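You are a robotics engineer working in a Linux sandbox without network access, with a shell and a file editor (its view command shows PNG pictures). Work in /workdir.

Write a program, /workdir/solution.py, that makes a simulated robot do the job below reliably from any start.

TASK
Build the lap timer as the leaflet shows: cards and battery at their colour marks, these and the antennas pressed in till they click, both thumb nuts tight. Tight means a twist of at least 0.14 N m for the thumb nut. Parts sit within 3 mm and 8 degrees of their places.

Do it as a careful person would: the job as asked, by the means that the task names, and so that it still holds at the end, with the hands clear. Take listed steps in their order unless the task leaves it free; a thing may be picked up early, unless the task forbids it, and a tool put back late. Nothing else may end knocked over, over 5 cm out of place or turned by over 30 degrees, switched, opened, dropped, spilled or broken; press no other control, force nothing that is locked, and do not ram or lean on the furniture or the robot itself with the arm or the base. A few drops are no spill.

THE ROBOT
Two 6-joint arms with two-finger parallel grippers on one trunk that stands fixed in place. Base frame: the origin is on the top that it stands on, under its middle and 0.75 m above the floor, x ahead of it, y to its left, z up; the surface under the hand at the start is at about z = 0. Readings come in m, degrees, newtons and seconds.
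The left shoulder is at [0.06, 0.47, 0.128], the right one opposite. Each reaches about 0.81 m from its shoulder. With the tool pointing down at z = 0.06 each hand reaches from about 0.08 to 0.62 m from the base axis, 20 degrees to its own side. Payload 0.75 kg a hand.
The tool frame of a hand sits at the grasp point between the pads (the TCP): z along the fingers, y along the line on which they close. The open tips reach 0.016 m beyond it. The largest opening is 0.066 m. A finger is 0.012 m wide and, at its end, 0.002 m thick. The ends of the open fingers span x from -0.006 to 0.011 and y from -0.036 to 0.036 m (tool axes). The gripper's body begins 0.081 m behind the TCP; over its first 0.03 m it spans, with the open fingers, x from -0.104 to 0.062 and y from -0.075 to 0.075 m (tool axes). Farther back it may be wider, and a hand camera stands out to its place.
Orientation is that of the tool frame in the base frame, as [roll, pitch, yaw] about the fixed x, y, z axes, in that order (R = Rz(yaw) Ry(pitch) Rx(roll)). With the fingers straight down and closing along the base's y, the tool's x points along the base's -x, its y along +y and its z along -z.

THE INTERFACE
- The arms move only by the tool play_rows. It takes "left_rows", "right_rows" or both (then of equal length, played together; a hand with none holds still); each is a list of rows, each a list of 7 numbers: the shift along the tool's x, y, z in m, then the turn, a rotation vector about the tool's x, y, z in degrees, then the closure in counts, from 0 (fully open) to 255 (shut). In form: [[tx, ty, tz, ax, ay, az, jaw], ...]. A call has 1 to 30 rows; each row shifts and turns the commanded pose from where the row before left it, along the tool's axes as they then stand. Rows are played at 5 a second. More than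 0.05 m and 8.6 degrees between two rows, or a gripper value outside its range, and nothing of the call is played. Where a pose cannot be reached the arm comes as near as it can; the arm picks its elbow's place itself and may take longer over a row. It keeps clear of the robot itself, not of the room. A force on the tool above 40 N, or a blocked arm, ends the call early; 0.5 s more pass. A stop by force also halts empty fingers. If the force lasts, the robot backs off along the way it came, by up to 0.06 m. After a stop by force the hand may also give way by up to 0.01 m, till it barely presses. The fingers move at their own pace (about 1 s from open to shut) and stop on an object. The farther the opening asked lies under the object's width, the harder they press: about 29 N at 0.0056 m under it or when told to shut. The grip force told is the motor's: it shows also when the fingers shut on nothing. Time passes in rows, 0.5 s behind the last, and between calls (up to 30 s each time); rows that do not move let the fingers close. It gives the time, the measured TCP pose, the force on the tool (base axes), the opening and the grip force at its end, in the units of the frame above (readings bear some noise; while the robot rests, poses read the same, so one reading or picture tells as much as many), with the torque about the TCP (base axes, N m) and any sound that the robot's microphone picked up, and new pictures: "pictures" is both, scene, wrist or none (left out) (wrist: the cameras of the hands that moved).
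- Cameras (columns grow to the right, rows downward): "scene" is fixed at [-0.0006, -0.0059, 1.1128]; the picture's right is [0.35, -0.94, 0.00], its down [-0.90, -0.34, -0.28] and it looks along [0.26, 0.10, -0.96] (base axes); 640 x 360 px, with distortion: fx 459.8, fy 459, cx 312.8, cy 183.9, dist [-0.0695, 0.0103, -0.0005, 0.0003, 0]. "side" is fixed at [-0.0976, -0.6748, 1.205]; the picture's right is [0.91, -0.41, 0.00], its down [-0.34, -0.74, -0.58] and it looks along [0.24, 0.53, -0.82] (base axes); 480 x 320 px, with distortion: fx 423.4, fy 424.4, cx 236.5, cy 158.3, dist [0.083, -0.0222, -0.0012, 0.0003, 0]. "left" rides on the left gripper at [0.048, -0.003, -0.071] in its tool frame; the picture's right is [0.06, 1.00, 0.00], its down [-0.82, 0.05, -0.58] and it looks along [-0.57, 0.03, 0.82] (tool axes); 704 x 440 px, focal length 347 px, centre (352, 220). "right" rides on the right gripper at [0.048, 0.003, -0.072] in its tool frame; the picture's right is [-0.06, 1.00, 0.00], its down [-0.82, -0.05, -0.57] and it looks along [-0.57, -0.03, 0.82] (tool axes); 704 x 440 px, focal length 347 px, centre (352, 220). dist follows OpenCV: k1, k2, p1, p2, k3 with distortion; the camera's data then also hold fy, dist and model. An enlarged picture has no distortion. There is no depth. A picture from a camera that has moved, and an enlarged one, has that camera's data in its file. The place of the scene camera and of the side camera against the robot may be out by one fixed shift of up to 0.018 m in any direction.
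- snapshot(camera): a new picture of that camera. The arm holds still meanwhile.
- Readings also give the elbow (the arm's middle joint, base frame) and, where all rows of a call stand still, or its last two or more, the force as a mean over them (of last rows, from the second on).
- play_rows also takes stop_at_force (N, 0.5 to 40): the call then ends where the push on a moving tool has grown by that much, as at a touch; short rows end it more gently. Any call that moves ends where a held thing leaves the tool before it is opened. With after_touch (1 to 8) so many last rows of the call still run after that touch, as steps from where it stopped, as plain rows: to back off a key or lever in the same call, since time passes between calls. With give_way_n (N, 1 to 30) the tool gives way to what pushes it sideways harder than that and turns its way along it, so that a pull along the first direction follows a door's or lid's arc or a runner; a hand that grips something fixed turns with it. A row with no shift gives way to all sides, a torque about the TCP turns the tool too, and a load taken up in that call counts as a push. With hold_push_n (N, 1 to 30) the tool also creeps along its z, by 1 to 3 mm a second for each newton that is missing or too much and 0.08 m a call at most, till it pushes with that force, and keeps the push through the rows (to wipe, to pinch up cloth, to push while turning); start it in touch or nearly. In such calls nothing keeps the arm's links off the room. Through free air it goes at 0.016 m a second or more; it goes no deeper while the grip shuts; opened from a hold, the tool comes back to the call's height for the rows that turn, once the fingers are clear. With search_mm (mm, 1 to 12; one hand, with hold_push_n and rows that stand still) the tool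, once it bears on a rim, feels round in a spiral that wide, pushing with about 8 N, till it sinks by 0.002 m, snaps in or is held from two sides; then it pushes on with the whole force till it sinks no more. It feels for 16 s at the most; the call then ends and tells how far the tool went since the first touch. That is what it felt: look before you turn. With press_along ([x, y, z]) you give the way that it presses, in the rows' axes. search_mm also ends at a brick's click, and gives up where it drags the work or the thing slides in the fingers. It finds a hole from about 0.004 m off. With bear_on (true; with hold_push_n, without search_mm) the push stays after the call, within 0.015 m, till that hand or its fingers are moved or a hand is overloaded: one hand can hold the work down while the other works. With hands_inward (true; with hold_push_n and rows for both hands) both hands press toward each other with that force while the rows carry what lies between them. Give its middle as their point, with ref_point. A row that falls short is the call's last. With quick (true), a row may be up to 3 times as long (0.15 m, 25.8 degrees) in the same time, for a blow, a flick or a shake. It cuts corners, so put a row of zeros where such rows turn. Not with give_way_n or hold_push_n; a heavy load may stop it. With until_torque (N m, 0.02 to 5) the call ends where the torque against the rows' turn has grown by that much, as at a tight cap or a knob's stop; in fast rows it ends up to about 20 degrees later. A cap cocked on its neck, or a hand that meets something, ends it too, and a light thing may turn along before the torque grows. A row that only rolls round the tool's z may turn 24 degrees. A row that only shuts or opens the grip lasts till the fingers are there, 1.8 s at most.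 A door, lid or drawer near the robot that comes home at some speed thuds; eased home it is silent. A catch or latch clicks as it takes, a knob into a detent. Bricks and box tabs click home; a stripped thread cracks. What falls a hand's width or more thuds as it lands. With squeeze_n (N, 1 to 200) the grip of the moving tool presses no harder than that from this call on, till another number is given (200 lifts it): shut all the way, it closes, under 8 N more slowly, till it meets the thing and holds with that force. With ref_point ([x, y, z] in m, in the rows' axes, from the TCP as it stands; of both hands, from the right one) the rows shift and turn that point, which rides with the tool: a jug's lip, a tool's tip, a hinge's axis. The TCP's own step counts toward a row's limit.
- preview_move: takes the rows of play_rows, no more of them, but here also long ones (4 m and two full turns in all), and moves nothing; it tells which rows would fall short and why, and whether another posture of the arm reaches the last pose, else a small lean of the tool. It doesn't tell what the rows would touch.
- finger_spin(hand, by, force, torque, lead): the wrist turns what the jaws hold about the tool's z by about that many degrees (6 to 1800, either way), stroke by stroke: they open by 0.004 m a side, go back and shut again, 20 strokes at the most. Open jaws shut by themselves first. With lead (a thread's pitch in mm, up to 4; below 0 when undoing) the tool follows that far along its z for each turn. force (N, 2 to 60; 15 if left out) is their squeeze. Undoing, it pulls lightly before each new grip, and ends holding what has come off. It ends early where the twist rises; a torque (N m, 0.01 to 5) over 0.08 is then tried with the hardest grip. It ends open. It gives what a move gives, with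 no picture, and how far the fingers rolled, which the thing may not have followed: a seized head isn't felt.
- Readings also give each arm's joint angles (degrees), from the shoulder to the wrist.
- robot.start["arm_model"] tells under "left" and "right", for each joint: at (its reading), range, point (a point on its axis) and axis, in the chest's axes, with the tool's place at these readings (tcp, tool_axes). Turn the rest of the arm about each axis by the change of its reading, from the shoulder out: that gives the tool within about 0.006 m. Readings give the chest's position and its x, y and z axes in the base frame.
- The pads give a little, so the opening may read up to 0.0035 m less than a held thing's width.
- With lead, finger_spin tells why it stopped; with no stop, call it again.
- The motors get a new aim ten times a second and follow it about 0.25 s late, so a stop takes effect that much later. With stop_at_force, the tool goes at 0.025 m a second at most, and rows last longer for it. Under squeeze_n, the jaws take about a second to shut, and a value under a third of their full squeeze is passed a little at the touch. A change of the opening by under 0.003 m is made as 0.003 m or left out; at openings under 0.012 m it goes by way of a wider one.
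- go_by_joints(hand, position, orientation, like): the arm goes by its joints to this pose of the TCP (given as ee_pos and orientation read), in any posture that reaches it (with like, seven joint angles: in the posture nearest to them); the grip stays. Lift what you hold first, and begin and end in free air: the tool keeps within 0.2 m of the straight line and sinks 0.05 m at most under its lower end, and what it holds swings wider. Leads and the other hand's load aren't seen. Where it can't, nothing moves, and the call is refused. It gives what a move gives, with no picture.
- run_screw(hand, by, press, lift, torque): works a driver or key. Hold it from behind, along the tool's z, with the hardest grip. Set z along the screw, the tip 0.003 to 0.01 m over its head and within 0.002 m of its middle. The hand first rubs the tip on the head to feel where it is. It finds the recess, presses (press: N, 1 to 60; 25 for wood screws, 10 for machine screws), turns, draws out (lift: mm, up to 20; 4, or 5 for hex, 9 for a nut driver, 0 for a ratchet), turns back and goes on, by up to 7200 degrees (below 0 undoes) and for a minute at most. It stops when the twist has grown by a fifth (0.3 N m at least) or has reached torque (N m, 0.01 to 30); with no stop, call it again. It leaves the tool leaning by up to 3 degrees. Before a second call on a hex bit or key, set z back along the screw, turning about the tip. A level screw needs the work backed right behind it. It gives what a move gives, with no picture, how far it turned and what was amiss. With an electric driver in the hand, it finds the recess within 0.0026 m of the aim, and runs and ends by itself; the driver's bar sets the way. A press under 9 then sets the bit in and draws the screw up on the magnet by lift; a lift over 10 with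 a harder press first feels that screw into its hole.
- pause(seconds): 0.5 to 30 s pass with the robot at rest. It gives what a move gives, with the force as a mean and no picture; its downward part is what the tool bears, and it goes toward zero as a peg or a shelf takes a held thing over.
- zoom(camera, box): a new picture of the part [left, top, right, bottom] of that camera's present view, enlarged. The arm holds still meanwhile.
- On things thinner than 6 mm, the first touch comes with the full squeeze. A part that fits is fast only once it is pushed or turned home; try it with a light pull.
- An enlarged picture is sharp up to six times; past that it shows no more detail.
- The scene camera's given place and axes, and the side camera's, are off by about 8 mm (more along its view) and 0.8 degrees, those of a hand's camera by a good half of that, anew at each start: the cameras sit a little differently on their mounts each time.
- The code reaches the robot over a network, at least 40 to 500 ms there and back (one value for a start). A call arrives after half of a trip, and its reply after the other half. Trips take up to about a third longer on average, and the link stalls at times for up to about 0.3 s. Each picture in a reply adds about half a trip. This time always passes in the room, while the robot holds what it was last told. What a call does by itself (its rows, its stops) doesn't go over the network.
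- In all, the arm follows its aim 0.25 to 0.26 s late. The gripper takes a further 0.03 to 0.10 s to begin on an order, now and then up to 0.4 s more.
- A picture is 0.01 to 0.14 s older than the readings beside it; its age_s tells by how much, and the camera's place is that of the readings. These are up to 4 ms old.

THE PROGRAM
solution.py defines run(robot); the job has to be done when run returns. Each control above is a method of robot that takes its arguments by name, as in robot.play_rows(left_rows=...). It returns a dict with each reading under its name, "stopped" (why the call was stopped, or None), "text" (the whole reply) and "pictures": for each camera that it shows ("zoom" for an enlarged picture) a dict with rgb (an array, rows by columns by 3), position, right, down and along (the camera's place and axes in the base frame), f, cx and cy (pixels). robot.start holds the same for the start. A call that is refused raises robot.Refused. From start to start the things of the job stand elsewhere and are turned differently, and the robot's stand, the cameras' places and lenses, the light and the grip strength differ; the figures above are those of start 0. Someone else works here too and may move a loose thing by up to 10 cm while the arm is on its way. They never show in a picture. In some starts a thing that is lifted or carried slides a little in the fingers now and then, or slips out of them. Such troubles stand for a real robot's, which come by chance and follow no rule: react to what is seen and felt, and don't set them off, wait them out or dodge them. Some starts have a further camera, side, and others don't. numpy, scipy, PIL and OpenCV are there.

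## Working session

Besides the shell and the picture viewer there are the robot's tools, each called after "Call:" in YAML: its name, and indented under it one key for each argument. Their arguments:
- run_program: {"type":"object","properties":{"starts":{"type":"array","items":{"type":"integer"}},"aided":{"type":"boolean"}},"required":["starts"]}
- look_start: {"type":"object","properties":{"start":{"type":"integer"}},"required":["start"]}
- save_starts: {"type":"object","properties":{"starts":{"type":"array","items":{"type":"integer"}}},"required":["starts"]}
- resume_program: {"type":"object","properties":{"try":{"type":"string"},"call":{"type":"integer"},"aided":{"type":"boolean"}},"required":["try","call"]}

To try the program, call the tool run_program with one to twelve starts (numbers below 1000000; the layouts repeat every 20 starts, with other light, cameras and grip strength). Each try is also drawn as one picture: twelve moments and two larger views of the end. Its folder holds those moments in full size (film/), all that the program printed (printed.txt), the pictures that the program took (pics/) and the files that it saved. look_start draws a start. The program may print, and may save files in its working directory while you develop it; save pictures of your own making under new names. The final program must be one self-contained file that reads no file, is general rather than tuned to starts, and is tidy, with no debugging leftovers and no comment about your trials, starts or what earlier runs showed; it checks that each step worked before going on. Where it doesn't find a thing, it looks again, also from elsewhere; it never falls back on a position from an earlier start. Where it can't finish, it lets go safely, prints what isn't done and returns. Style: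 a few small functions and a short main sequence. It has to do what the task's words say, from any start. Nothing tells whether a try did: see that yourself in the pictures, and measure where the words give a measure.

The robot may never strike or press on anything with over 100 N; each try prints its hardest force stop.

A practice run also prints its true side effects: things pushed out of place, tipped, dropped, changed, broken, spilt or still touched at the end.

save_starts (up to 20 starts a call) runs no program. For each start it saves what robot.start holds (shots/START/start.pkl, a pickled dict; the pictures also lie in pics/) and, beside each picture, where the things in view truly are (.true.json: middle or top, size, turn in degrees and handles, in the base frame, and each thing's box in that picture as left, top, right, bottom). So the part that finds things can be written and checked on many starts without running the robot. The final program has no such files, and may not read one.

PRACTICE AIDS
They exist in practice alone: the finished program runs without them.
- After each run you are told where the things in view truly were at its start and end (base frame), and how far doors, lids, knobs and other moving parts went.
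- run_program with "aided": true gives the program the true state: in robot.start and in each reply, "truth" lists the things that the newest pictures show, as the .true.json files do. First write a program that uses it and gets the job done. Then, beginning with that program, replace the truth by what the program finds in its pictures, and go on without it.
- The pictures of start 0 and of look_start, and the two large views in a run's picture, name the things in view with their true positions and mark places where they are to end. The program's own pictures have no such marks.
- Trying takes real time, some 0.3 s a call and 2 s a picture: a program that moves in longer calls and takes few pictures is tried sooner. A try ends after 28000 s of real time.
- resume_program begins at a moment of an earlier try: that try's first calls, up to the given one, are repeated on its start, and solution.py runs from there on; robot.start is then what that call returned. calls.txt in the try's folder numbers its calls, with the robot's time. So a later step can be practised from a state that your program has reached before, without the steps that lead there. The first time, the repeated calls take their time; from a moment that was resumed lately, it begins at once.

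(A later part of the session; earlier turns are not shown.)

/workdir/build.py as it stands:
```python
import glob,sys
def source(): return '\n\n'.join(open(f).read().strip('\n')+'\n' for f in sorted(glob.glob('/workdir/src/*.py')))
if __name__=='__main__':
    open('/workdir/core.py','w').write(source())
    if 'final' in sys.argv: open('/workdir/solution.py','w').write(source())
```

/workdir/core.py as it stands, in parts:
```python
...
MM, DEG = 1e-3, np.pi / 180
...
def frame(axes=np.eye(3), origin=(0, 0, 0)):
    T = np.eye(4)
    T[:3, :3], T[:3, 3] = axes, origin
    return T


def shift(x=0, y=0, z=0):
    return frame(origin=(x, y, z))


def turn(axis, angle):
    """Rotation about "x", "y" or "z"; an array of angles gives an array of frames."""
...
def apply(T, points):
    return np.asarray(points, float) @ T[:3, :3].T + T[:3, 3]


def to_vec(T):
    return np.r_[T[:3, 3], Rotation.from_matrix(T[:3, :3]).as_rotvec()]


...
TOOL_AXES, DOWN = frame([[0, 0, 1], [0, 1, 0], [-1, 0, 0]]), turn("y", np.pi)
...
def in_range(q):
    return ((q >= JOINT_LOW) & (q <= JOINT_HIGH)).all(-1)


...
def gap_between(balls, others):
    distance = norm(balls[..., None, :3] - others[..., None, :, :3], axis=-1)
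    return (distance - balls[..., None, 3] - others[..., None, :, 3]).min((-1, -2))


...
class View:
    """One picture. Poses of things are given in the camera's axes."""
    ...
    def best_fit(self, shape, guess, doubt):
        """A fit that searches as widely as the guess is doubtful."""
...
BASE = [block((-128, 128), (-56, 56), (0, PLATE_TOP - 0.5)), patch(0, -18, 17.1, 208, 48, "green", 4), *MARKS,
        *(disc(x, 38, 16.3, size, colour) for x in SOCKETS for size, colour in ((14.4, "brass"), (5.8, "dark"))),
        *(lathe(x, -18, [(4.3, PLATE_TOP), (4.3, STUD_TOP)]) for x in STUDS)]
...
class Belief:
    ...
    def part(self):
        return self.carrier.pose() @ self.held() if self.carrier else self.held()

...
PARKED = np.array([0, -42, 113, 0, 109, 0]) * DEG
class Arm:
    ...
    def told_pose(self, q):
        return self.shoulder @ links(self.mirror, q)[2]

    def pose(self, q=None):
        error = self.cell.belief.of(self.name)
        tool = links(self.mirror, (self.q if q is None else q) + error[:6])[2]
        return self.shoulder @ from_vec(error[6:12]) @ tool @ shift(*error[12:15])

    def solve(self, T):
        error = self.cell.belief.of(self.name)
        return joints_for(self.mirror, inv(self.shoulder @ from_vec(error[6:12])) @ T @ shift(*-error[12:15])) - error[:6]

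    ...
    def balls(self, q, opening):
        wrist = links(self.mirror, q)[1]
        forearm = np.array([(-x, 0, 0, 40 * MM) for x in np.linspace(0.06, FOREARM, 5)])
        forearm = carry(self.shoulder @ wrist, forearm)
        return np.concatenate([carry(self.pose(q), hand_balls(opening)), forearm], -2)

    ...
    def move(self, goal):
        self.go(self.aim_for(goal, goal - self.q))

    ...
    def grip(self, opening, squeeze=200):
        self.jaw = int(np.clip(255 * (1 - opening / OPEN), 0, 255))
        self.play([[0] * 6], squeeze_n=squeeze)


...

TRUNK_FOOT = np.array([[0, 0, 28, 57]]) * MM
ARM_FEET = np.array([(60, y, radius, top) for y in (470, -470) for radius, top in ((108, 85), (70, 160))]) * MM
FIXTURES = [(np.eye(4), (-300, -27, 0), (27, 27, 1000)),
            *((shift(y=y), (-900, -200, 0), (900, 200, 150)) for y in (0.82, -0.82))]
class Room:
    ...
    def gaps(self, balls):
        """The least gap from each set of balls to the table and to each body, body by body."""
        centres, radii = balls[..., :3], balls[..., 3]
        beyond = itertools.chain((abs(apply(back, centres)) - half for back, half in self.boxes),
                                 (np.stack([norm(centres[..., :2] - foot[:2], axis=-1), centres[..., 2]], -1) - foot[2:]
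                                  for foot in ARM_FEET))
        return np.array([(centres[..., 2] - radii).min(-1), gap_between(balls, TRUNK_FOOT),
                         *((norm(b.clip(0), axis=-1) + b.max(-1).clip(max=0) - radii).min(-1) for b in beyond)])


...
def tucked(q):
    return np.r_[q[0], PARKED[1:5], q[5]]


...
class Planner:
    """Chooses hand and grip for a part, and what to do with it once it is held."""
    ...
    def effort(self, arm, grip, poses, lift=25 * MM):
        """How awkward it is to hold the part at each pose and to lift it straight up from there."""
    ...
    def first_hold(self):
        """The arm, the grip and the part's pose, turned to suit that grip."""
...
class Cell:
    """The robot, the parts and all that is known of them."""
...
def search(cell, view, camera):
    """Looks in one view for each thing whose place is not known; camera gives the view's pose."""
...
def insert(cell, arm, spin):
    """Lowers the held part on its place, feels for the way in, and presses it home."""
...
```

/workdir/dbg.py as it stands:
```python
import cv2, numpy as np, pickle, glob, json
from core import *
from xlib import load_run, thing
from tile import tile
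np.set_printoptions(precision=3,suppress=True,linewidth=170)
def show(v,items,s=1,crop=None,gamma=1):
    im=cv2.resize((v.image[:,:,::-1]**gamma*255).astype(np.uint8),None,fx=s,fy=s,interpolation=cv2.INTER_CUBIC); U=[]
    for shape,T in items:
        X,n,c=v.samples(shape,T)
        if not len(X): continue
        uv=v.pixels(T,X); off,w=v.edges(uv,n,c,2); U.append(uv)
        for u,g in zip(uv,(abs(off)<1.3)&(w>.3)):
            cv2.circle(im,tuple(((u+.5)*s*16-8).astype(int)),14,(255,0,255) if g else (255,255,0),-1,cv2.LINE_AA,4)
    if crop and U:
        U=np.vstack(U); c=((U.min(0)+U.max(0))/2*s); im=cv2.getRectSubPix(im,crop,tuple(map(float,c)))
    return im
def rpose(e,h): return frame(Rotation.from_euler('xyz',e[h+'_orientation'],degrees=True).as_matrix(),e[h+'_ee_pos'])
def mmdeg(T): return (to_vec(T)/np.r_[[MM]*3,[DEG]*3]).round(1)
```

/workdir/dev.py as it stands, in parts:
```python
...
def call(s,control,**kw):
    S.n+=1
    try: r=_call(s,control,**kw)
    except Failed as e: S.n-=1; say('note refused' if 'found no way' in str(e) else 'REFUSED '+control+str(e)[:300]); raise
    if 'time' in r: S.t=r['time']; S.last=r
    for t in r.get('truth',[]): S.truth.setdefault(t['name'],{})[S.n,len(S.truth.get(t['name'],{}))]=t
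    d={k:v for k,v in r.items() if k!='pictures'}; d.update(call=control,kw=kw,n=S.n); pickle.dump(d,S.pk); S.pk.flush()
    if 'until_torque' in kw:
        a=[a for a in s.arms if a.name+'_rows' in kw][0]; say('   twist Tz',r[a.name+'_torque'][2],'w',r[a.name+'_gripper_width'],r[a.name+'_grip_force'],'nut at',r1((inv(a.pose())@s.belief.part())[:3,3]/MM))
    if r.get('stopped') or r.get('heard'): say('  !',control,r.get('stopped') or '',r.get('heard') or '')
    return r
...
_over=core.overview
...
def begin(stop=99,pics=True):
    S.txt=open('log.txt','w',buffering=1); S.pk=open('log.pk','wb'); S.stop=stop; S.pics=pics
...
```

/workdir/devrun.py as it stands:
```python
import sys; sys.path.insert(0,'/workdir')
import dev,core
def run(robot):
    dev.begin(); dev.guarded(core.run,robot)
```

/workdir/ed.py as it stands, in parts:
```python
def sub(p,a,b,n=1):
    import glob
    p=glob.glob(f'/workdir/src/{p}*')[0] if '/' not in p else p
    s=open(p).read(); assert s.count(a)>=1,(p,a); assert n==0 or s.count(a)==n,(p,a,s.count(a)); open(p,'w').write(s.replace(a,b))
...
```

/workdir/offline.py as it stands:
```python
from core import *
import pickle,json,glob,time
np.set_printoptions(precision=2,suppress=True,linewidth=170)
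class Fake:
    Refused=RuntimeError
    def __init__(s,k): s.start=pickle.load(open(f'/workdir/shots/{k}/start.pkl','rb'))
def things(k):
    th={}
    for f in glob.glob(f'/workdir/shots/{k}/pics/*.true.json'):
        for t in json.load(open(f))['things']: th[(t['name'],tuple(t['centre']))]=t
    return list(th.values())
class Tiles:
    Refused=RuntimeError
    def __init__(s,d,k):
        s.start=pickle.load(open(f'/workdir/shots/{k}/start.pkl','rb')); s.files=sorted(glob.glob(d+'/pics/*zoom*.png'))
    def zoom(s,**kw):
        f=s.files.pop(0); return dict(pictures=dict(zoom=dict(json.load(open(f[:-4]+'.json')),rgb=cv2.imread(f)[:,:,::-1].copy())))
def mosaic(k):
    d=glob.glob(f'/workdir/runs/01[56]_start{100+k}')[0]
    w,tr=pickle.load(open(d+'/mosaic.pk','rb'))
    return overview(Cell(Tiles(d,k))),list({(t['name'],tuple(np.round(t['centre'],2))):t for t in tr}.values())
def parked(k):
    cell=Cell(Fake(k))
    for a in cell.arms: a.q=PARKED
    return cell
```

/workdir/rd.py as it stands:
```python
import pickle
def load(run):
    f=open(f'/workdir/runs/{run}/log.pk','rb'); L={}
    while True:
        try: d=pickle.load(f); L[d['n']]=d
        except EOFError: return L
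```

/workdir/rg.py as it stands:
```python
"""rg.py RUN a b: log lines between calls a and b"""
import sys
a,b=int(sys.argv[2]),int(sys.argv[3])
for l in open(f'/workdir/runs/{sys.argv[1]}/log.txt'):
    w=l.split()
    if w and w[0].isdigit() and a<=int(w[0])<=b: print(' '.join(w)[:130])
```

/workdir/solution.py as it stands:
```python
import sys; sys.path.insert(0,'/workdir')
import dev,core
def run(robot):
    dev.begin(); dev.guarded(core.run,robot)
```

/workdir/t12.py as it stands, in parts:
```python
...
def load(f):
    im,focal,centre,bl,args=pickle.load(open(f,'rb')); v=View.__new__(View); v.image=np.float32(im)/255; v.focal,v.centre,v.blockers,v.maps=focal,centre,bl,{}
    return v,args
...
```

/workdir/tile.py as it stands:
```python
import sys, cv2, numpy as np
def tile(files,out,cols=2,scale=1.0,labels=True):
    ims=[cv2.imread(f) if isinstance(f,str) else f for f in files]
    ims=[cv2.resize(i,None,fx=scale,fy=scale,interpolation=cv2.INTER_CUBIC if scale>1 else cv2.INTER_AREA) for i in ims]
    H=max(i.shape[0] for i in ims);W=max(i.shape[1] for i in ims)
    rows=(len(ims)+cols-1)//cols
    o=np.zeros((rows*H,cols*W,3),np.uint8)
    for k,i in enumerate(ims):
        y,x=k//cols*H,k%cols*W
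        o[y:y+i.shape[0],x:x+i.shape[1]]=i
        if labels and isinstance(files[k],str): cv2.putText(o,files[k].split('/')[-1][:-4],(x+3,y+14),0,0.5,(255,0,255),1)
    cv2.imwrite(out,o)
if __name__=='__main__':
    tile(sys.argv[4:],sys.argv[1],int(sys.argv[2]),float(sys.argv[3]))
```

```bash
cd /workdir && python3 rg.py 032_start252 196 213; python3 rg.py 032_start252 224 237; cat te.py | head -40; python3 te.py card 032 | tail -50
```

```text
196 see part 58/62 -0.2 0.1 -0.1 0.5 0.1 -0.2 | res -0.0 -0.0 0.0 0.4 -0.0 -0.2
196 see base 168/213 -0.1 0.2 -0.2 0.0 0.0 0.0 | res -0.0 0.1 -0.1 0.0 0.0 0.0
200 land -0.6 -1.4 3.2
204 land 0.7 0.5 0.7
208 land 0.1 -0.6 0.7
212 land -0.1 -0.9 2.7
213 press 8 0.2 2.2 7.6 tilt 0.7 F 1.2 -3.8 14.8
224 see part 69/78 J1 -0.4 5.6 7.7 16.0 0.9 0.1 | res -0.1 -0.3 -0.5 0.4 0.6 0.1
224 see base 170/221 -0.1 -0.1 0.1 0.1 0.0 -0.0 | res 0.0 -0.1 0.1 0.0 0.0 -0.0
228 land 0.3 0.3 -1.2
232 land -0.3 0.5 -0.0
236 land 0.4 0.1 3.4
237 press 8 -0.2 0.0 8.2 tilt 0.3 F -1.6 10.7 13.7
"""true minus believed offset of the held part at the last hover landing of each first probe; in the hand's heading axes"""
import sys,glob,collections,numpy as np
from rd import load
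from core import *
np.set_printoptions(precision=1,suppress=True,linewidth=170)
P={p.name:p for p in [*map(card, CARD_SLOTS), battery(), cover(), *map(nut, range(2)), *map(antenna, range(4))]}
MID={'card':11.5,'battery':11.5,'cover':19.5,'nut':6.5,'antenna':29}
S=collections.defaultdict(list)
for d in sorted(sum((glob.glob(f'runs/{r}*') for r in sys.argv[2:]),[])):
    L=load(d[5:]); lands=[]; first=False
    for l in open(d+'/log.txt'):
        w=l.split()
        if 'TAKE' in l: name=' '.join(w[3:[i for i,x in enumerate(w) if x in('left','right')][0]]); desc=w[w.index('at')-2:w.index('at')]
        elif 'INSERT' in l: first=True
        elif len(w)>1 and w[1]=='land': lands.append(w)
        elif len(w)>2 and w[1]=='press' and first:
            first=False; part=P[name]; kind=[k for k in MID if k in name][0]; w0=lands[-2]; r=L[int(w0[0])]; hand=r['kw'].get('hand') or list(r['kw'])[0][:-5]
            tr=r.get('truth',[]); b=[t for t in tr if t['name']=='timer base']; cs=[t for t in tr if kind in t['name'] and 'holder' not in t['name']]
            if not b or not cs: continue
            B=shift(*b[0]['centre'][:2])@turn('z',b[0]['yaw']*DEG); want=(B@part.seat)[:3,3]/MM+np.array(w0[2:5],float)+[0,0,part.rim/MM+5+MID[kind]]
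            c=min(cs,key=lambda t:norm(np.array(t['centre'])/MM-want)); e=np.array(c['centre'])/MM-want
            if norm(e)>15: continue
            R=Rotation.from_euler('xyz',r[hand+'_orientation'],degrees=True).as_matrix(); y=unit(R[:,1]*[1,1,0]); x=np.cross(y,-UP)
            ang=np.degrees(np.arctan2(R[:,2]@x,-R[2,2]))
            S[kind].append((e@x,e@y,e[2],ang,c['tilt'],d[-3:],w[0],desc[0],w[5]))
for k,v in S.items():
    a=np.array([x[:3] for x in v]); print(k,len(v),'mean',a.mean(0),'sd',a.std(0))
    if k in sys.argv[1]:
        for x in sorted(v,key=lambda x:x[3]): print('   %5.1f %5.1f %5.1f ang %3.0f tilt %d'%x[:5],*x[5:])
card 40 mean [-0.1  0.3  0.2] sd [0.8 0.9 1.2]
     0.1   0.7   0.6 ang -47 tilt 0 244 95 w34 3.7
    -3.5   0.7  -0.9 ang -32 tilt 0 252 213 w9 7.6
    -0.3   1.3   0.1 ang -28 tilt 1 252 170 w34 2.8
    -1.1  -1.3   0.8 ang -19 tilt 1 258 164 w34 2.5
    -0.5  -0.5   0.4 ang -16 tilt 0 255 95 w34 0.4
     0.3   0.5   0.3 ang -15 tilt 1 256 135 w34 3.4
    -0.7  -0.9  -0.1 ang -13 tilt 0 247 212 w34 0.7
     0.0   0.8   1.0 ang  -3 tilt 0 240 123 w34 3.2
    -0.4   1.0  -1.3 ang  -3 tilt 0 240 162 w34 1.8
     0.8   0.5   1.0 ang  -2 tilt 0 240 86 w34 3.6
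     0.6   0.8   0.4 ang  -2 tilt 0 247 134 w34 3.7
    -0.3   1.3   0.1 ang  -2 tilt 1 247 94 w34 1.6
    -0.0   0.8   0.6 ang  -2 tilt 0 240 194 w34 2.8
    -0.5  -1.3   0.9 ang  -2 tilt 0 253 131 w34 3.6
    -0.0  -1.0   0.8 ang  -2 tilt 1 253 170 w34 2.7
    -0.3   0.9  -0.1 ang  -2 tilt 1 247 174 w34 1.1
    -0.1  -1.3   0.9 ang  -2 tilt 0 253 208 w34 2.7
     0.4   1.0  -0.1 ang  -2 tilt 0 250 124 w34 1.0
    -0.4  -0.3   1.0 ang  -2 tilt 0 253 89 w34 1.8
    -0.4   0.5  -3.6 ang  -1 tilt 3 250 162 w34 3.9
     0.0   0.7  -0.8 ang  -1 tilt 1 250 200 w34 1.1
    -0.3   0.5   0.8 ang  -1 tilt 1 257 148 w34 4.0
    -0.9   0.9   1.2 ang  -0 tilt 1 257 115 w34 2.4
    -0.6  -0.0   1.6 ang  -0 tilt 0 257 84 w34 2.1
    -0.7   0.9   1.4 ang  -0 tilt 0 257 183 w34 3.1
     0.2  -0.6   1.1 ang   0 tilt 1 256 164 w34 0.9
     0.1  -0.3   0.6 ang   1 tilt 1 256 193 w34 2.0
     0.6  -0.8   0.1 ang   1 tilt 1 250 89 w34 2.2
    -0.1   1.1   1.3 ang   4 tilt 1 258 89 w34 4.0
     0.8   0.7   0.9 ang   4 tilt 1 258 126 w34 2.5
     0.8   1.9  -1.6 ang  30 tilt 1 255 135 w34 4.4
     0.7   1.7  -4.1 ang  30 tilt 1 255 171 w34 10.2
     0.9   1.2   0.7 ang  31 tilt 0 244 183 w34 3.4
     0.0  -0.9   0.7 ang  31 tilt 1 256 95 w34 0.9
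    -1.1  -0.2  -0.7 ang  31 tilt 0 244 224 w9 6.1
     0.9  -0.4   0.5 ang  32 tilt 0 255 218 w9 3.0
    -0.7  -0.3  -0.5 ang  32 tilt 1 252 132 w9 3.7
     0.4   1.3  -0.3 ang  34 tilt 1 258 209 w34 3.9
     0.7  -1.5   0.8 ang  44 tilt 0 252 89 w34 2.7
     0.4   0.1  -0.3 ang  48 tilt 1 244 134 w9 2.9
battery 8 mean [-0.1  0.3  0.8] sd [0.8 0.8 0.6]
cover 8 mean [-0.3  0.2  0.1] sd [0.4 0.9 0.5]
nut 16 mean [0.5 5.  0.2] sd [1.  1.  0.6]
antenna 32 mean [ 0.4 -0.2  0.3] sd [0.7 0.6 0.7]
```

```bash
cd /workdir && cat x29.py | head -50; python3 - <<'E'
import cv2,glob
f=sorted(glob.glob('runs/032_start258/d*_over.jpg'))[1]; im=cv2.imread(f); print(im.shape)
cv2.imwrite('v/a.png',cv2.resize(im[500:1080,560:1300],None,fx=1.2,fy=1.2))
E
```

```text
import sys; sys.path.insert(0,'/workdir')
import dev,core,pickle
from core import *
def run(robot):
    dev.begin(); cell=Cell(robot)
    for arm in cell.arms:
        arm.move(tucked(arm.q)); arm.move(PARKED)
    arm=cell.arms[1]
    arm.move(arm.solve(arm.shoulder@turn('z',40*DEG)@shift(0.25,0,0.05)@DOWN))
    arm.grip(36*MM)
    rng=np.random.default_rng(0); out=[]
    while len(out)<700:
        r,h,z,yaw,tilt=rng.uniform([.1,-10*DEG,.015,-np.pi,-45*DEG],[.22,110*DEG,.09,np.pi,45*DEG])
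        T=shift(.06,-.47)@turn('z',h)@shift(r,0,z)@turn('z',yaw)@turn('y',np.pi+tilt)
        q=arm.solve(T)
        if not in_range(q) or arm.balls(q,36*MM)[:,2].__sub__(arm.balls(q,36*MM)[:,3]).min()<-.005: continue
        poses=arm.told_pose(np.linspace(arm.aim,q,5))
        rows=[(to_vec(inv(a)@b)/[1,1,1,DEG,DEG,DEG]).tolist()+[arm.jaw] for a,b in zip(poses,poses[1:])]
        try: rep=robot.preview_move(right_rows=rows)
        except robot.Refused as e: rep=dict(text='REF '+str(e))
        out.append((q,T,{k:v for k,v in rep.items() if k not in('pictures','truth')}))
    pickle.dump(out,open('prev.pk','wb'))
(1080, 1920, 3)
```

View /workdir/v/a.png

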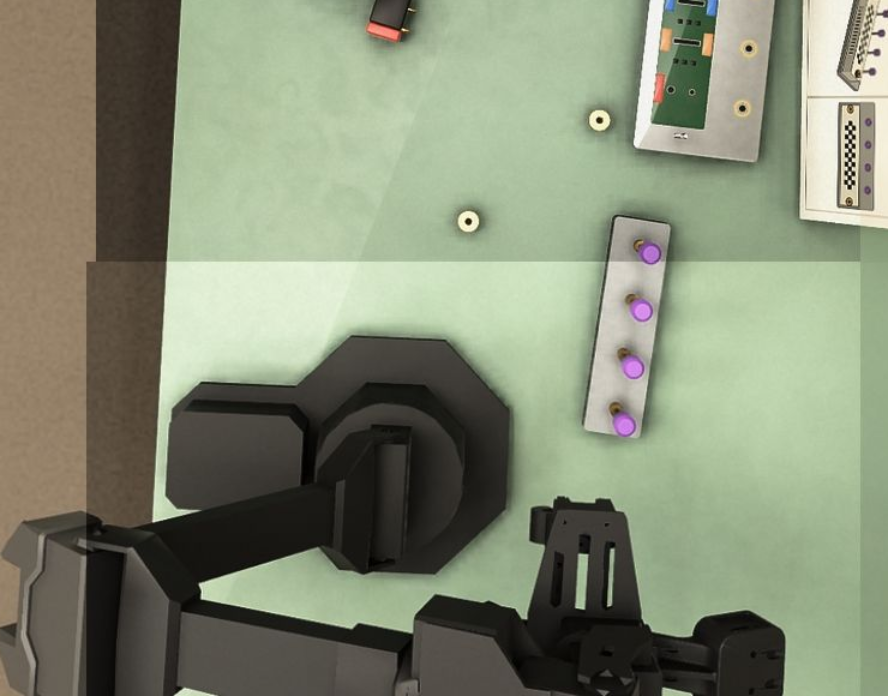

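```bash
cd /workdir && python3 - <<'E'
import cv2,glob,numpy as np
f=sorted(glob.glob('runs/032_start258/d*_over.jpg'))[1]; im=cv2.imread(f)
a=cv2.resize(im[230:580,640:1040],None,fx=1.6,fy=1.6)
s=cv2.imread('runs/032_start258/pics/000_side.png'); b=cv2.resize(s,(840,560))
cv2.imwrite('v/a.png',np.hstack([a,b[:,:640]]))
E
grep -l . runs/032_start258/pics/*right.json | wc -l
```

```text
7
```

View /workdir/v/a.png

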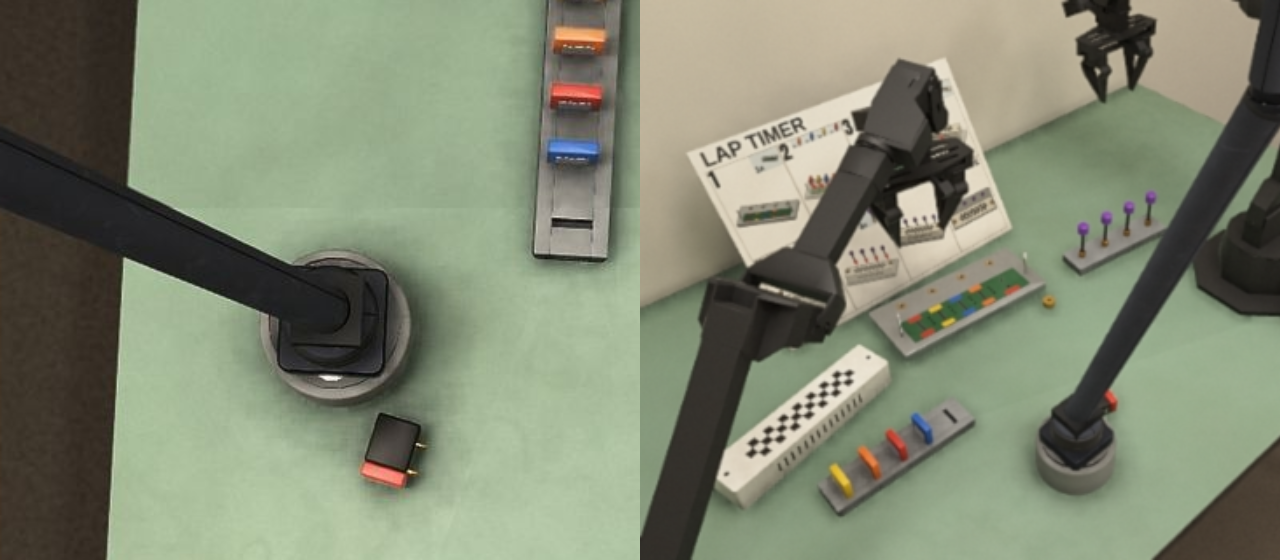

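```bash
cd /workdir && cat > x33.py <<'E'
import sys; sys.path.insert(0,'/workdir')
import dev,core,pickle
from core import *
def run(robot):
    dev.begin(); cell=Cell(robot)
    for arm in cell.arms:
        arm.move(tucked(arm.q)); arm.move(PARKED)
    arm=cell.arms[1]
    arm.move(arm.solve(shift(0.16,-0.2,0.15)@turn('z',70*DEG)@DOWN))
    arm.grip(60*MM)
    rng=np.random.default_rng(0); out=[]
    while len(out)<700:
        r,h,z,yaw,tilt=rng.uniform([.06,-100*DEG,.015,-np.pi,-45*DEG],[.15,30*DEG,.07,np.pi,45*DEG])
        T=turn('z',h)@shift(r,0,z)@turn('z',yaw)@turn('y',np.pi+tilt)
        q=arm.solve(T)
        if not in_range(q): continue
        B=arm.balls(q,60*MM)
        if (B[:,2]-B[:,3]).min()<-.002: continue
        b=np.stack([norm(B[:,:2],axis=1),B[:,2]],1)
        g=min((norm((b-f).clip(0),axis=1)+(b-f).max(1).clip(max=0)-B[:,3]).min() for f in np.array([(.046,.07),(.02,1)]))
        if not -.01<g<.035: continue
        poses=arm.told_pose(np.linspace(arm.aim,q,5))
        rows=[(to_vec(inv(a)@b)/[1,1,1,DEG,DEG,DEG]).tolist()+[arm.jaw] for a,b in zip(poses,poses[1:])]
        try: rep=robot.preview_move(right_rows=rows)
        except robot.Refused as e: rep=dict(text='REF '+str(e))
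        out.append((q,T,{k:v for k,v in rep.items() if k not in('pictures','truth')}))
    pickle.dump(out,open('prev.pk','wb'))
E
cp x33.py solution.py
```

```text
(no output)
```

Call:
run_program:
  starts: [18]
  aided: true

```text
start 18: the program ran to its end; ended at 111 s after 706 calls; force stops 0; side effects: none; picture: runs/033_start18/film.png
truly, at the start (base frame, m): timer base middle [0.327, -0.066, 0.031], turned -94.0 degrees; timer cover middle [0.27, 0.223, 0.02], turned 102.0 degrees; receiver card middle [0.152, 0.162, 0.025], turned 179.0 degrees; receiver card middle [0.154, 0.238, 0.025], turned 179.0 degrees; receiver card middle [0.152, 0.125, 0.026], turned 179.0 degrees; receiver card middle [0.153, 0.2, 0.025], turned 179.0 degrees; timer battery middle [0.042, -0.08, 0.011], turned -105.0 degrees; thumb nut middle [0.231, -0.166, 0.007], turned -92.0 degrees; thumb nut middle [0.118, -0.261, 0.007], turned 143.0 degrees; antenna middle [0.271, -0.276, 0.043], turned 174.0 degrees; antenna middle [0.266, -0.324, 0.043], turned 174.0 degrees; antenna middle [0.26, -0.372, 0.043], turned 174.0 degrees; antenna middle [0.255, -0.419, 0.043], turned 174.0 degrees; antenna holder middle [0.263, -0.348, 0.007], turned -96.0 degrees; cracked boom middle [0.168, 0.591, 0.024], turned -82.0 degrees; boom middle [0.192, 0.801, 0.024], turned -120.0 degrees
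truly, at the end (base frame, m): timer base middle [0.327, -0.066, 0.031], turned -94.0 degrees; timer cover middle [0.27, 0.223, 0.02], turned 102.0 degrees; receiver card middle [0.152, 0.162, 0.025], turned 179.0 degrees; receiver card middle [0.154, 0.238, 0.025], turned 179.0 degrees; receiver card middle [0.152, 0.125, 0.026], turned 179.0 degrees; receiver card middle [0.153, 0.2, 0.025], turned 179.0 degrees; timer battery middle [0.042, -0.08, 0.011], turned -105.0 degrees; thumb nut middle [0.231, -0.166, 0.007], turned -92.0 degrees; thumb nut middle [0.118, -0.261, 0.007], turned 143.0 degrees; antenna middle [0.271, -0.276, 0.043], turned 174.0 degrees; antenna middle [0.266, -0.324, 0.043], turned 174.0 degrees; antenna middle [0.26, -0.372, 0.043], turned 174.0 degrees; antenna middle [0.255, -0.419, 0.043], turned 174.0 degrees; antenna holder middle [0.263, -0.348, 0.007], turned -96.0 degrees; cracked boom middle [0.168, 0.591, 0.024], turned -82.0 degrees; leaflet middle [0.508, -0.035, 0.133], turned -89.0 degrees
```

```bash
cd /workdir && cp devrun.py solution.py && cat > t16.py <<'E'
from offline import *
import collections,re
out=pickle.load(open('runs/033_start18/prev.pk','rb'))
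print(collections.Counter(re.sub(r'[-\d.]+','#',o[2]['text'])[:200] for o in out).most_common(6))
cell=parked(18); arm=cell.arms[1]
def gap(B,*drums):
    b=np.stack([norm(B[...,:2],axis=-1),B[...,2]],-1)
    return np.min([(norm((b-f).clip(0),axis=-1)+(b-f).max(-1).clip(max=0)-B[...,3]).min(-1) for f in np.array(drums)*MM],0)/MM
B=arm.balls(np.array([o[0] for o in out]),60*MM)
bad=np.array([bool(re.search(r'[Rr]ow 4|rows .*4',o[2]['text'])) for o in out]); print(bad.mean())
g1=gap(B,(46,70)); g2=gap(B,(20,1000))
for lo in range(-10,35,4):
    print(lo,[f'{bad[m].sum()}/{m.sum()}' for m in ((g1>=lo)&(g1<lo+4)&(g2>g1+8),(g2>=lo)&(g2<lo+4)&(g1>g2+8))])
E
python3 t16.py
```

```text
[('every row is in reach', 569), ("right hand would fall short: row # (row #: the arm would meet the robot's body; short by # m and # degrees; no clear posture reaches the last pose from here; it does with the tool turned by [#, #, #] ", 78), ("right hand would fall short: row # (row #: the arm would meet the robot's body; short by # m and # degrees; no clear posture reaches the last pose from here)", 38), ("right hand would fall short: row #, # (row #: the arm would meet the robot's body; short by # m and # degrees; another posture of the arm reaches the last pose)", 9), ("right hand would fall short: row # (row #: the arm would meet the robot's body; short by # m and # degrees; another posture of the arm reaches the last pose)", 3), ("right hand would fall short: row #, # (row #: the arm would meet the robot's body; short by # m and # degrees; no clear posture reaches the last pose from here; it does with the tool turned by [#, #, ", 3)]
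0.17
-10 ['14/15', '4/36']
-6 ['10/13', '2/24']
-2 ['15/23', '2/22']
2 ['13/28', '1/25']
6 ['1/20', '0/25']
10 ['0/17', '1/20']
14 ['0/16', '0/8']
18 ['0/19', '0/14']
22 ['0/28', '0/17']
26 ['0/24', '0/12']
30 ['0/20', '0/9']
34 ['0/9', '0/3']
```

```bash
cd /workdir && cat >> t16.py <<'E'
res=[]
for r in range(42,58,2):
  for h in range(40,100,5):
    g=gap(B,(r,h),(27,1000)); res.append(((bad&(g>0)).sum()*10+((~bad)&(gap(B,(r,h))<0)).sum(),r,h,(bad&(g>0)).sum(),((~bad)&(gap(B,(r,h))<0)).sum()))
print(sorted(res)[:8])
g=gap(B,(52,65),(27,1000))
for i in np.flatnonzero(bad&(g>0)): print(g[i].round(),(out[i][1][:3,3]/MM).round(),out[i][1][:3,2].round(2),(out[i][0]/DEG).round(),out[i][2]['text'][30:130])
E
python3 t16.py | tail -12
```

```text
2 ['13/28', '1/25']
6 ['1/20', '0/25']
10 ['0/17', '1/20']
14 ['0/16', '0/8']
18 ['0/19', '0/14']
22 ['0/28', '0/17']
26 ['0/24', '0/12']
30 ['0/20', '0/9']
34 ['0/9', '0/3']
[(np.int64(24), 54, 50, np.int64(1), np.int64(14)), (np.int64(36), 52, 55, np.int64(2), np.int64(16)), (np.int64(36), 54, 55, np.int64(1), np.int64(26)), (np.int64(37), 54, 45, np.int64(3), np.int64(7)), (np.int64(39), 56, 50, np.int64(1), np.int64(29)), (np.int64(40), 56, 45, np.int64(2), np.int64(20)), (np.int64(48), 52, 50, np.int64(4), np.int64(8)), (np.int64(50), 52, 60, np.int64(2), np.int64(30))]
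6.0 [   0. -111.   69.] [-0.01  0.01 -1.  ] [ 99.   8. 112.   0.  60. -31.] ow 4 (row 4: the arm would meet the robot's body; short by 0.03 m and 8.0 degrees; another posture o
1.0 [ 38. -84.  22.] [ 0.5   0.49 -0.71] [113.  14. 129. -71.  44. -54.] ow 4 (row 4: the arm would meet the robot's body; short by 0.006 m and 3.0 degrees; no clear posture
```

```bash
cd /workdir && cat ed.py && python3 - <<'E'
from ed import *
sub('6','''TRUNK_FOOT = np.array([[0, 0, 28, 57]]) * MM
ARM_FEET = np.array([(60, y, radius, top) for y in (470, -470) for radius, top in ((108, 85), (70, 160))]) * MM
''','''ROBOT_FEET = np.array([(0, 0, 54, 52), (0, 0, 46, 72),
                       *((60, y, radius, top) for y in (470, -470) for radius, top in ((108, 85), (70, 160)))]) * MM
''')
sub('6','for foot in ARM_FEET))','for foot in ROBOT_FEET))')
sub('6','''(centres[..., 2] - radii).min(-1), gap_between(balls, TRUNK_FOOT),''','''(centres[..., 2] - radii).min(-1),''')
E
python3 build.py; cat > t15.py <<'E'
from offline import *
import core,sys
cell,_,_=pickle.load(open(sys.argv[1],'rb')); part=cell.parts[4]; cell.work=part
P0=part.pose; print(apply(P0,[0,0,.015])/MM)
for dx,dy,da in [(0,0,0),(-3,3,0),(3,-3,0),(0,4,0),(-4,0,0),(0,0,5),(0,0,-5),(-5,8,0)]:
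  part.pose=shift(dx*MM,dy*MM)@shift(*P0[:3,3])@turn('z',da*DEG)@frame(P0[:3,:3])
  pl=Planner(cell,part); out=[]
  for arm in cell.arms:
    for g in part.grips:
      e=pl.effort(arm,g,part.pose[None])[0]
      if np.isfinite(e):
        T=part.pose@g.tool; q=arm.solve(np.array([T,shift(z=.025)@T]))
        out.append(f"{arm.name[0]}w{g.width/MM:.0f}t{np.arccos(-T[2,2])/DEG:.0f} e{e:.1f} g{pl.room.gaps(arm.balls(q,g.opening))[1:].min()/MM:.0f}")
  try: a,g,p=pl.first_hold(); r=(a.name,g.width,np.arccos(-(p@g.tool)[2,2])//DEG)
  except Failed as e: r=e
  print(dx,dy,da,out,r)
E
python3 t15.py runs/032_start258/ck_4.pk
```

```text
def sub(p,a,b,n=1):
    import glob
    p=glob.glob(f'/workdir/src/{p}*')[0] if '/' not in p else p
    s=open(p).read(); assert s.count(a)>=1,(p,a); assert n==0 or s.count(a)==n,(p,a,s.count(a)); open(p,'w').write(s.replace(a,b))
def cut(p,a,b,new):
    import glob
    p=glob.glob(f'/workdir/src/{p}*')[0]; s=open(p).read(); i=s.index(a); j=s.index(b,i+1) if b else len(s); open(p,'w').write(s[:i]+new+s[j:])
[ 32.31 -73.38  11.  ]
0 0 0 ['lw44t30 e6.6 g0', 'rw44t30 e4.4 g0'] ('left', 0.044, np.float64(30.0))
-3 3 0 [] no hand can take the battery to its place
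3 -3 0 ['lw44t15 e4.3 g2', 'lw44t30 e5.8 g4', 'lw44t30 e6.3 g4', 'rw44t15 e3.3 g2', 'rw44t30 e3.0 g4', 'rw44t30 e3.8 g4'] ('left', 0.044, np.float64(14.0))
0 4 0 [] no hand can take the battery to its place
-4 0 0 [] no hand can take the battery to its place
0 0 5 [] no hand can take the battery to its place
0 0 -5 ['lw44t15 e4.7 g1', 'lw44t30 e7.5 g2', 'lw44t30 e8.9 g1', 'rw44t15 e3.6 g1', 'rw44t30 e3.8 g2', 'rw44t30 e5.7 g1'] ('left', 0.044, np.float64(14.0))
-5 8 0 [] no hand can take the battery to its place
```

```bash
cd /workdir; python3 lg.py 032 | sed 's/note refused//g' | grep -E "^032|<|BAD|p24|END|p8.*p8|p4.*p4.*p4" | cut -c1-420 | grep -v "cannot be brought\|no hand"
```

```text
032_start240 SURV SURV 
  806 antenna 4 right w18 tilt0 p8:0.8(0.1,-1.0) p12:0.7 SNAP p16:-0.3 END 845 t1080 lands 93
032_start244 SURV SURV 
  819 antenna 2 right w18 tilt0 p8:1.3(0.9,1.8) p12:1.2 p16:0.8 p20:0.6 SNAP p24:0.0 
  894 antenna 4 right w18 tilt0 p8:1.1(0.2,1.4) p12:0.7 p16:0.4 SNAP p20:-0.4 END 938 t1209 lands 110
032_start247 SURV SURV 
  789 antenna 2 right w18 tilt0 p8:1.5(-0.2,-1.4) p12:1.3 p16:1.3 p20:1.1 SNAP p24:0.0 
  832 antenna 3 right w18 tilt0 p8:1.3(-0.4,-0.8) p12:1.2 p16:1.1 p20:1.0 SNAP p24:-0.3 
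  872 antenna 4 right w18 tilt0 p8:1.0(-0.8,-0.9) SNAP p12:0.1 END 906 t1187 lands 103
032_start250 SURV SURV 
  549 thumb nut 2 right w20 tilt15  <561 FAILED the hand did not get round the thumb nut 2> SURV 
  884 antenna 3 right w18 tilt0 p8:1.0(0.2,1.0) p12:0.8 p16:0.6 p20:0.8 SNAP p24:-0.4 
  917 antenna 4 right w18 tilt0 p8:1.4(1.2,0.5) p12:1.2 p16:1.1 p20:0.9 SNAP p24:-0.0 END 958 t1348 lands 113
032_start252 SURV SURV 
032_start253 SURV SURV 
  212 battery left w44 tilt0 BAD217part28/196 <217 FAILED the battery is not where it was> SURV 
  998 antenna 4 right w18 tilt0 p8:0.2(-0.8,0.9) p12:0.2 p16:-0.0 SNAP p20:-1.0 END 1044 t1481 lands 114
032_start255 SURV SURV 
  277 cover left w58 tilt30 <295 FAILED there is no view of the base> SURV SET_ released -176.3 51.6 -15.8 tilt 0.0 
  777 antenna 2 right w18 tilt0 BAD796base38/95 p8:1.5(-1.1,-1.8) p12:1.4 p16:1.3 SNAP p20:0.3 
  820 antenna 3 right w18 tilt0 p8:1.3(-0.7,-1.2) p12:1.2 p16:1.2 p20:1.1 SNAP p24:0.4 
  863 antenna 4 right w18 tilt0 p8:7.5(-0.5,1.1) p12:7.5 p16:7.5 p20:7.5 p8:1.0(0.0,-1.3) SNAP p12:-0.2 END 918 t1389 lands 103
032_start256 SURV SURV 
  197 battery left w44 tilt0 BAD203part0/185 <203 FAILED the battery is not where it was> SURV 
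  795 antenna 1 right w18 tilt0 BAD812cover5/10 p8:1.4(0.6,0.7) p12:1.3 p16:1.2 SNAP p20:-0.1 
  871 antenna 3 right w18 tilt0 p8:1.0(-0.2,1.1) p12:0.8 p16:0.6 p20:0.6 SNAP p24:-0.3 
  906 antenna 4 right w18 tilt0 BAD927cover0/8 BAD927base19/51 <927 FAILED the base is not where it was> SURV BAD946cover8/9 BAD946base17/46 <946 FAILED the base is not where it was> SURV BAD965cover9/9 p8:1.1(-0.3,0.9) p12:0.9 p16:0.9 SNAP p20:-0.2 END 986 t1720 lands 112
032_start257 SURV SURV 
  709 antenna 1 right w18 tilt30 BAD728cover0/8 p8:1.9(-0.9,-1.2) SNAP p12:1.0 
  838 antenna 4 right w18 tilt30 p8:9.2(0.0,2.0) p12:9.2 p16:9.1 p20:8.9 p8:1.5(-0.5,-1.7) p12:1.4 p16:1.2 SNAP p20:0.3 END 909 t1137 lands 107
032_start258 SURV SURV 
```

```bash
cd /workdir && python3 rg.py 032_start250 549 600 | grep -v refused | head -30; python3 tile.py v/a.png 2 0.62 runs/032_start256/d0927_base.jpg runs/032_start256/d0965_base.jpg runs/032_start255/d0796_base.jpg $(ls runs/032_start250/d055*_part.jpg | tail -1)
```

```text
549 stroke 0.25 turned 39 of 40 False
549 t775 CHECKPOINT 7
549 t775 TAKE thumb nut 2 right w20 tilt15 at 36.8 -319.3 -0.0
554 see part 73/73 -1.1 0.1 -0.9 0.1 -2.3 -0.1 | res 0.1 0.0 -0.8 0.1 -2.2 -0.0
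557 land 0.9 -0.9 -1.2
558 see part 68/85 -0.0 -0.1 0.0 -0.4 -2.5 0.2 | res -0.0 -0.0 0.1 -0.4 -2.4 0.1
561 land -2.5 1.2 20.0
561 FAILED the hand did not get round the thumb nut 2
561 t790 STAND_BACK
564 t794 SURVEY
575 see base 608/643 -2.8 -0.4 -3.1 -0.9 0.4 0.5 | res -0.3 0.1 -2.4 -0.4 0.1 0.0
575 base 214.3 -83.7 -160.1 | le_(391,-167) th(37,-321) an(244,-313) an(259,-359) an(273,-405) an(288,-451) missing []
575 t798 TAKE thumb nut 2 right w20 tilt15 at 37.5 -320.9 -0.0
579 see part 77/83 0.3 0.1 -1.4 0.0 -2.4 0.9 | res 0.7 -0.0 -1.3 0.0 -2.3 0.3
582 land -0.2 -1.4 -0.6
583 see part 75/94 0.9 0.1 -1.3 -0.5 -1.1 -0.3 | res 0.8 0.0 -1.2 -0.5 -1.0 -0.1
586 land 0.7 -0.3 -0.8
587 shut 18.6
589 t846 INSERT
591 see part 75/86 2.1 0.0 -1.9 -0.2 1.4 -0.0 | res 1.5 0.0 -1.7 -0.2 1.4 -0.0
591 see cover 35/42 -0.7 0.2 0.3 -0.0 -0.0 -0.0 | res -0.1 0.0 0.3 -0.0 -0.1 0.0
591 see base 36/36 -0.3 -0.5 -0.4 -0.0 0.0 -0.0 | res -0.1 0.1 -0.4 0.0 0.0 -0.0
595 land -1.4 -0.6 -0.9
599 land 0.7 0.2 -0.2
```

View /workdir/v/a.png

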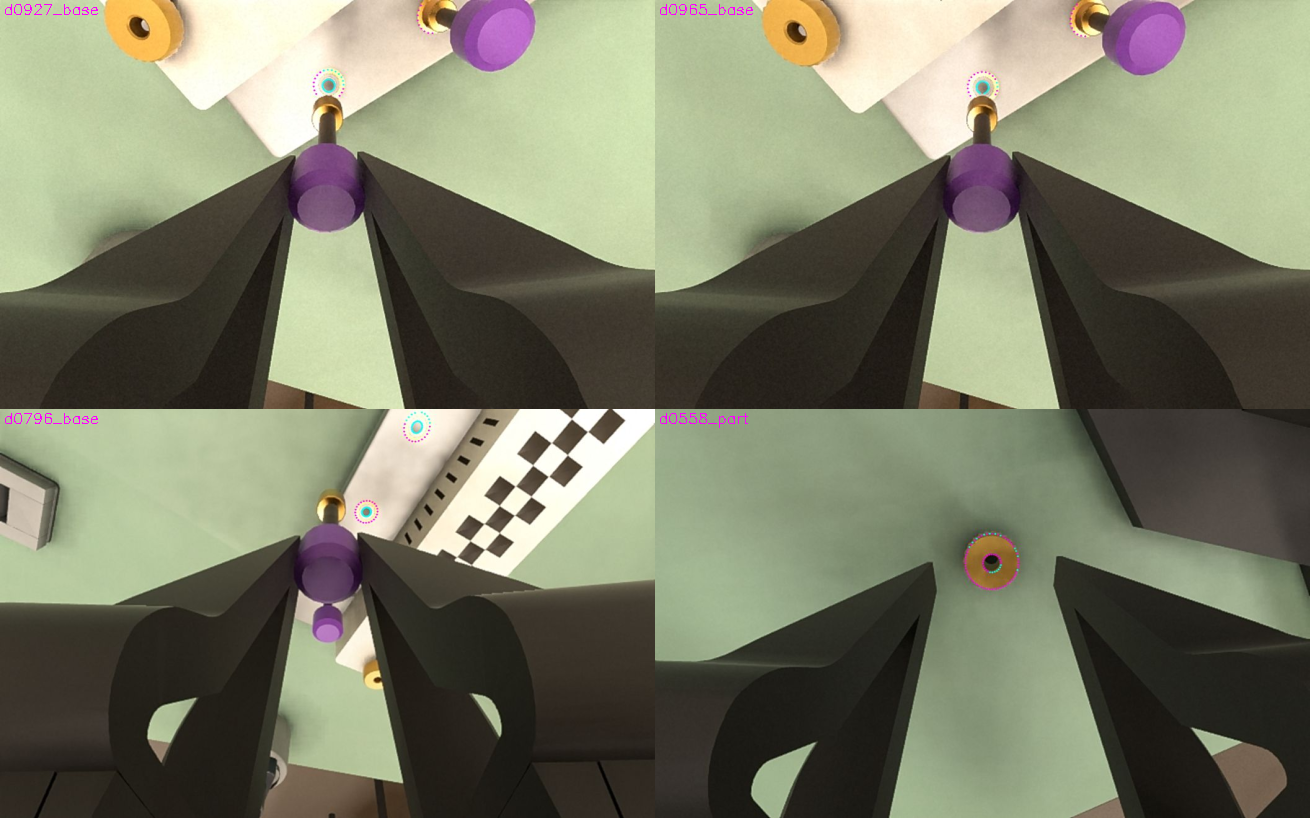

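```bash
cd /workdir && cat > t17.py <<'E'
from offline import *
import core
def B(colour): return [type(p)(p.points/MM,p.outward,colour) if p.colour=='dark' else p for p in BASE]
for f in sorted(glob.glob('runs/03[12]*/f*_base.pk')):
    im,fo,c,bl,args=pickle.load(open(f,'rb'))
    v=View.__new__(View); v.image=im.astype(np.float32)/255; v.focal,v.centre,v.blockers,v.maps=fo,c,bl,{}
    _,g,d=args[0]; a=v.best_fit(BASE,g,d); b=v.best_fit(B('any'),g,d)
    print(f[14:-8],f'{a.hits}/{a.count}',(to_vec(inv(g)@a.pose)[:3]/MM).round(1),f'{b.hits}/{b.count}',(to_vec(inv(g)@b.pose)[:3]/MM).round(1))
E
python3 t17.py | head -70
```

```text
224/f0383 52/101 [-0.1 -0.3  0.1] 90/100 [ 0.1 -0.3 -0.2]
226/f0254 126/178 [-0.1 -0.4  0.1] 126/178 [-0.1 -0.4  0.1]
227/f0021 356/528 [ 2.  -0.8 -1. ] 385/528 [ 2.  -0.8 -1. ]
227/f0173 132/179 [ 0.   0.4 -0.4] 133/179 [ 0.   0.4 -0.4]
227/f0288 173/240 [ 0.7 -0.7 -0.2] 174/240 [ 0.7 -0.7 -0.2]
228/f0037 406/576 [-3.  -8.8  2.5] 462/576 [-3.  -8.8  2.4]
228/f0350 40/96 [ 0.  -0.1  0.4] 96/96 [-0.1 -0.3  0.4]
228/f0574 45/144 [-2.3 -0.6  1.1] 72/144 [ 0.1  0.3 -0.1]
228/f0806 21/36 [-0.  -0.4 -0.1] 33/36 [-0.1 -0.3  0. ]
229/f0270 101/136 [ 0.4 -0.4  0. ] 101/136 [ 0.4 -0.4  0. ]
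230/f0039 387/534 [-1.3  0.3  1.3] 435/534 [-1.3  0.3  1.2]
231/f0309 0/8 [0. 0. 0.] 0/8 [0. 0. 0.]
231/f0325 0/8 [ 0. -0.  0.] 0/8 [ 0. -0.  0.]
232/f1477 43/67 [ 0.1 -0.1 -0.3] 62/67 [ 0.2 -0.  -0.3]
233/f0041 351/485 [ 0.7  0.2 -0.1] 395/485 [ 0.7  0.2 -0.1]
233/f0239 111/159 [ 0.1  0.1 -0.5] 111/159 [ 0.1  0.1 -0.5]
240/f0036 342/477 [-6.   6.1  3.6] 401/477 [-6.   6.1  3.7]
247/f0037 325/449 [-3.  -0.3  0.2] 348/449 [-3.  -0.3  0.2]
247/f0253 128/179 [ 0.5 -0.  -0.4] 128/179 [ 0.5 -0.  -0.4]
250/f0022 414/571 [-0.5  0.3  0.6] 427/571 [-0.5  0.3  0.6]
250/f0073 275/408 [-0.2 -0.3 -0.1] 289/408 [-0.2 -0.3 -0.1]
253/f0026 394/574 [0.  0.3 0.3] 420/574 [-0.   0.3  0.3]
253/f0041 372/576 [-0.1 -0.3  0.7] 445/576 [-0.1 -0.3  0.6]
255/f0017 333/576 [-22.4 -15.5   1.9] 424/576 [-22.4 -15.6   1.8]
255/f0021 265/496 [ 3.7 -0.2  0.8] 307/496 [ 3.7 -0.2  0.8]
255/f0796 38/95 [-0.4 -0.8 -0.4] 86/96 [-0.4 -1.  -0.3]
256/f0030 427/576 [0.1 0.7 0.9] 468/576 [0.1 0.7 0.9]
256/f0264 100/141 [ 0.1 -0.2 -0.1] 100/141 [ 0.1 -0.2 -0.1]
256/f0848 68/100 [-0.  -0.6 -0.7] 94/103 [-0.1 -0.9 -0.5]
256/f0890 89/121 [-0.3 -0.5 -1. ] 117/121 [-0.3 -0.6 -0.9]
256/f0927 19/51 [ 0.1 -0.  -0.1] 50/50 [-0.2 -0.2 -0.6]
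256/f0946 17/46 [ 0.5 -0.3 -0.1] 42/49 [ 0.3 -0.6 -0.6]
256/f0965 25/50 [ 0.3 -0.4 -0.2] 50/50 [ 0.3 -0.4 -0.5]
```

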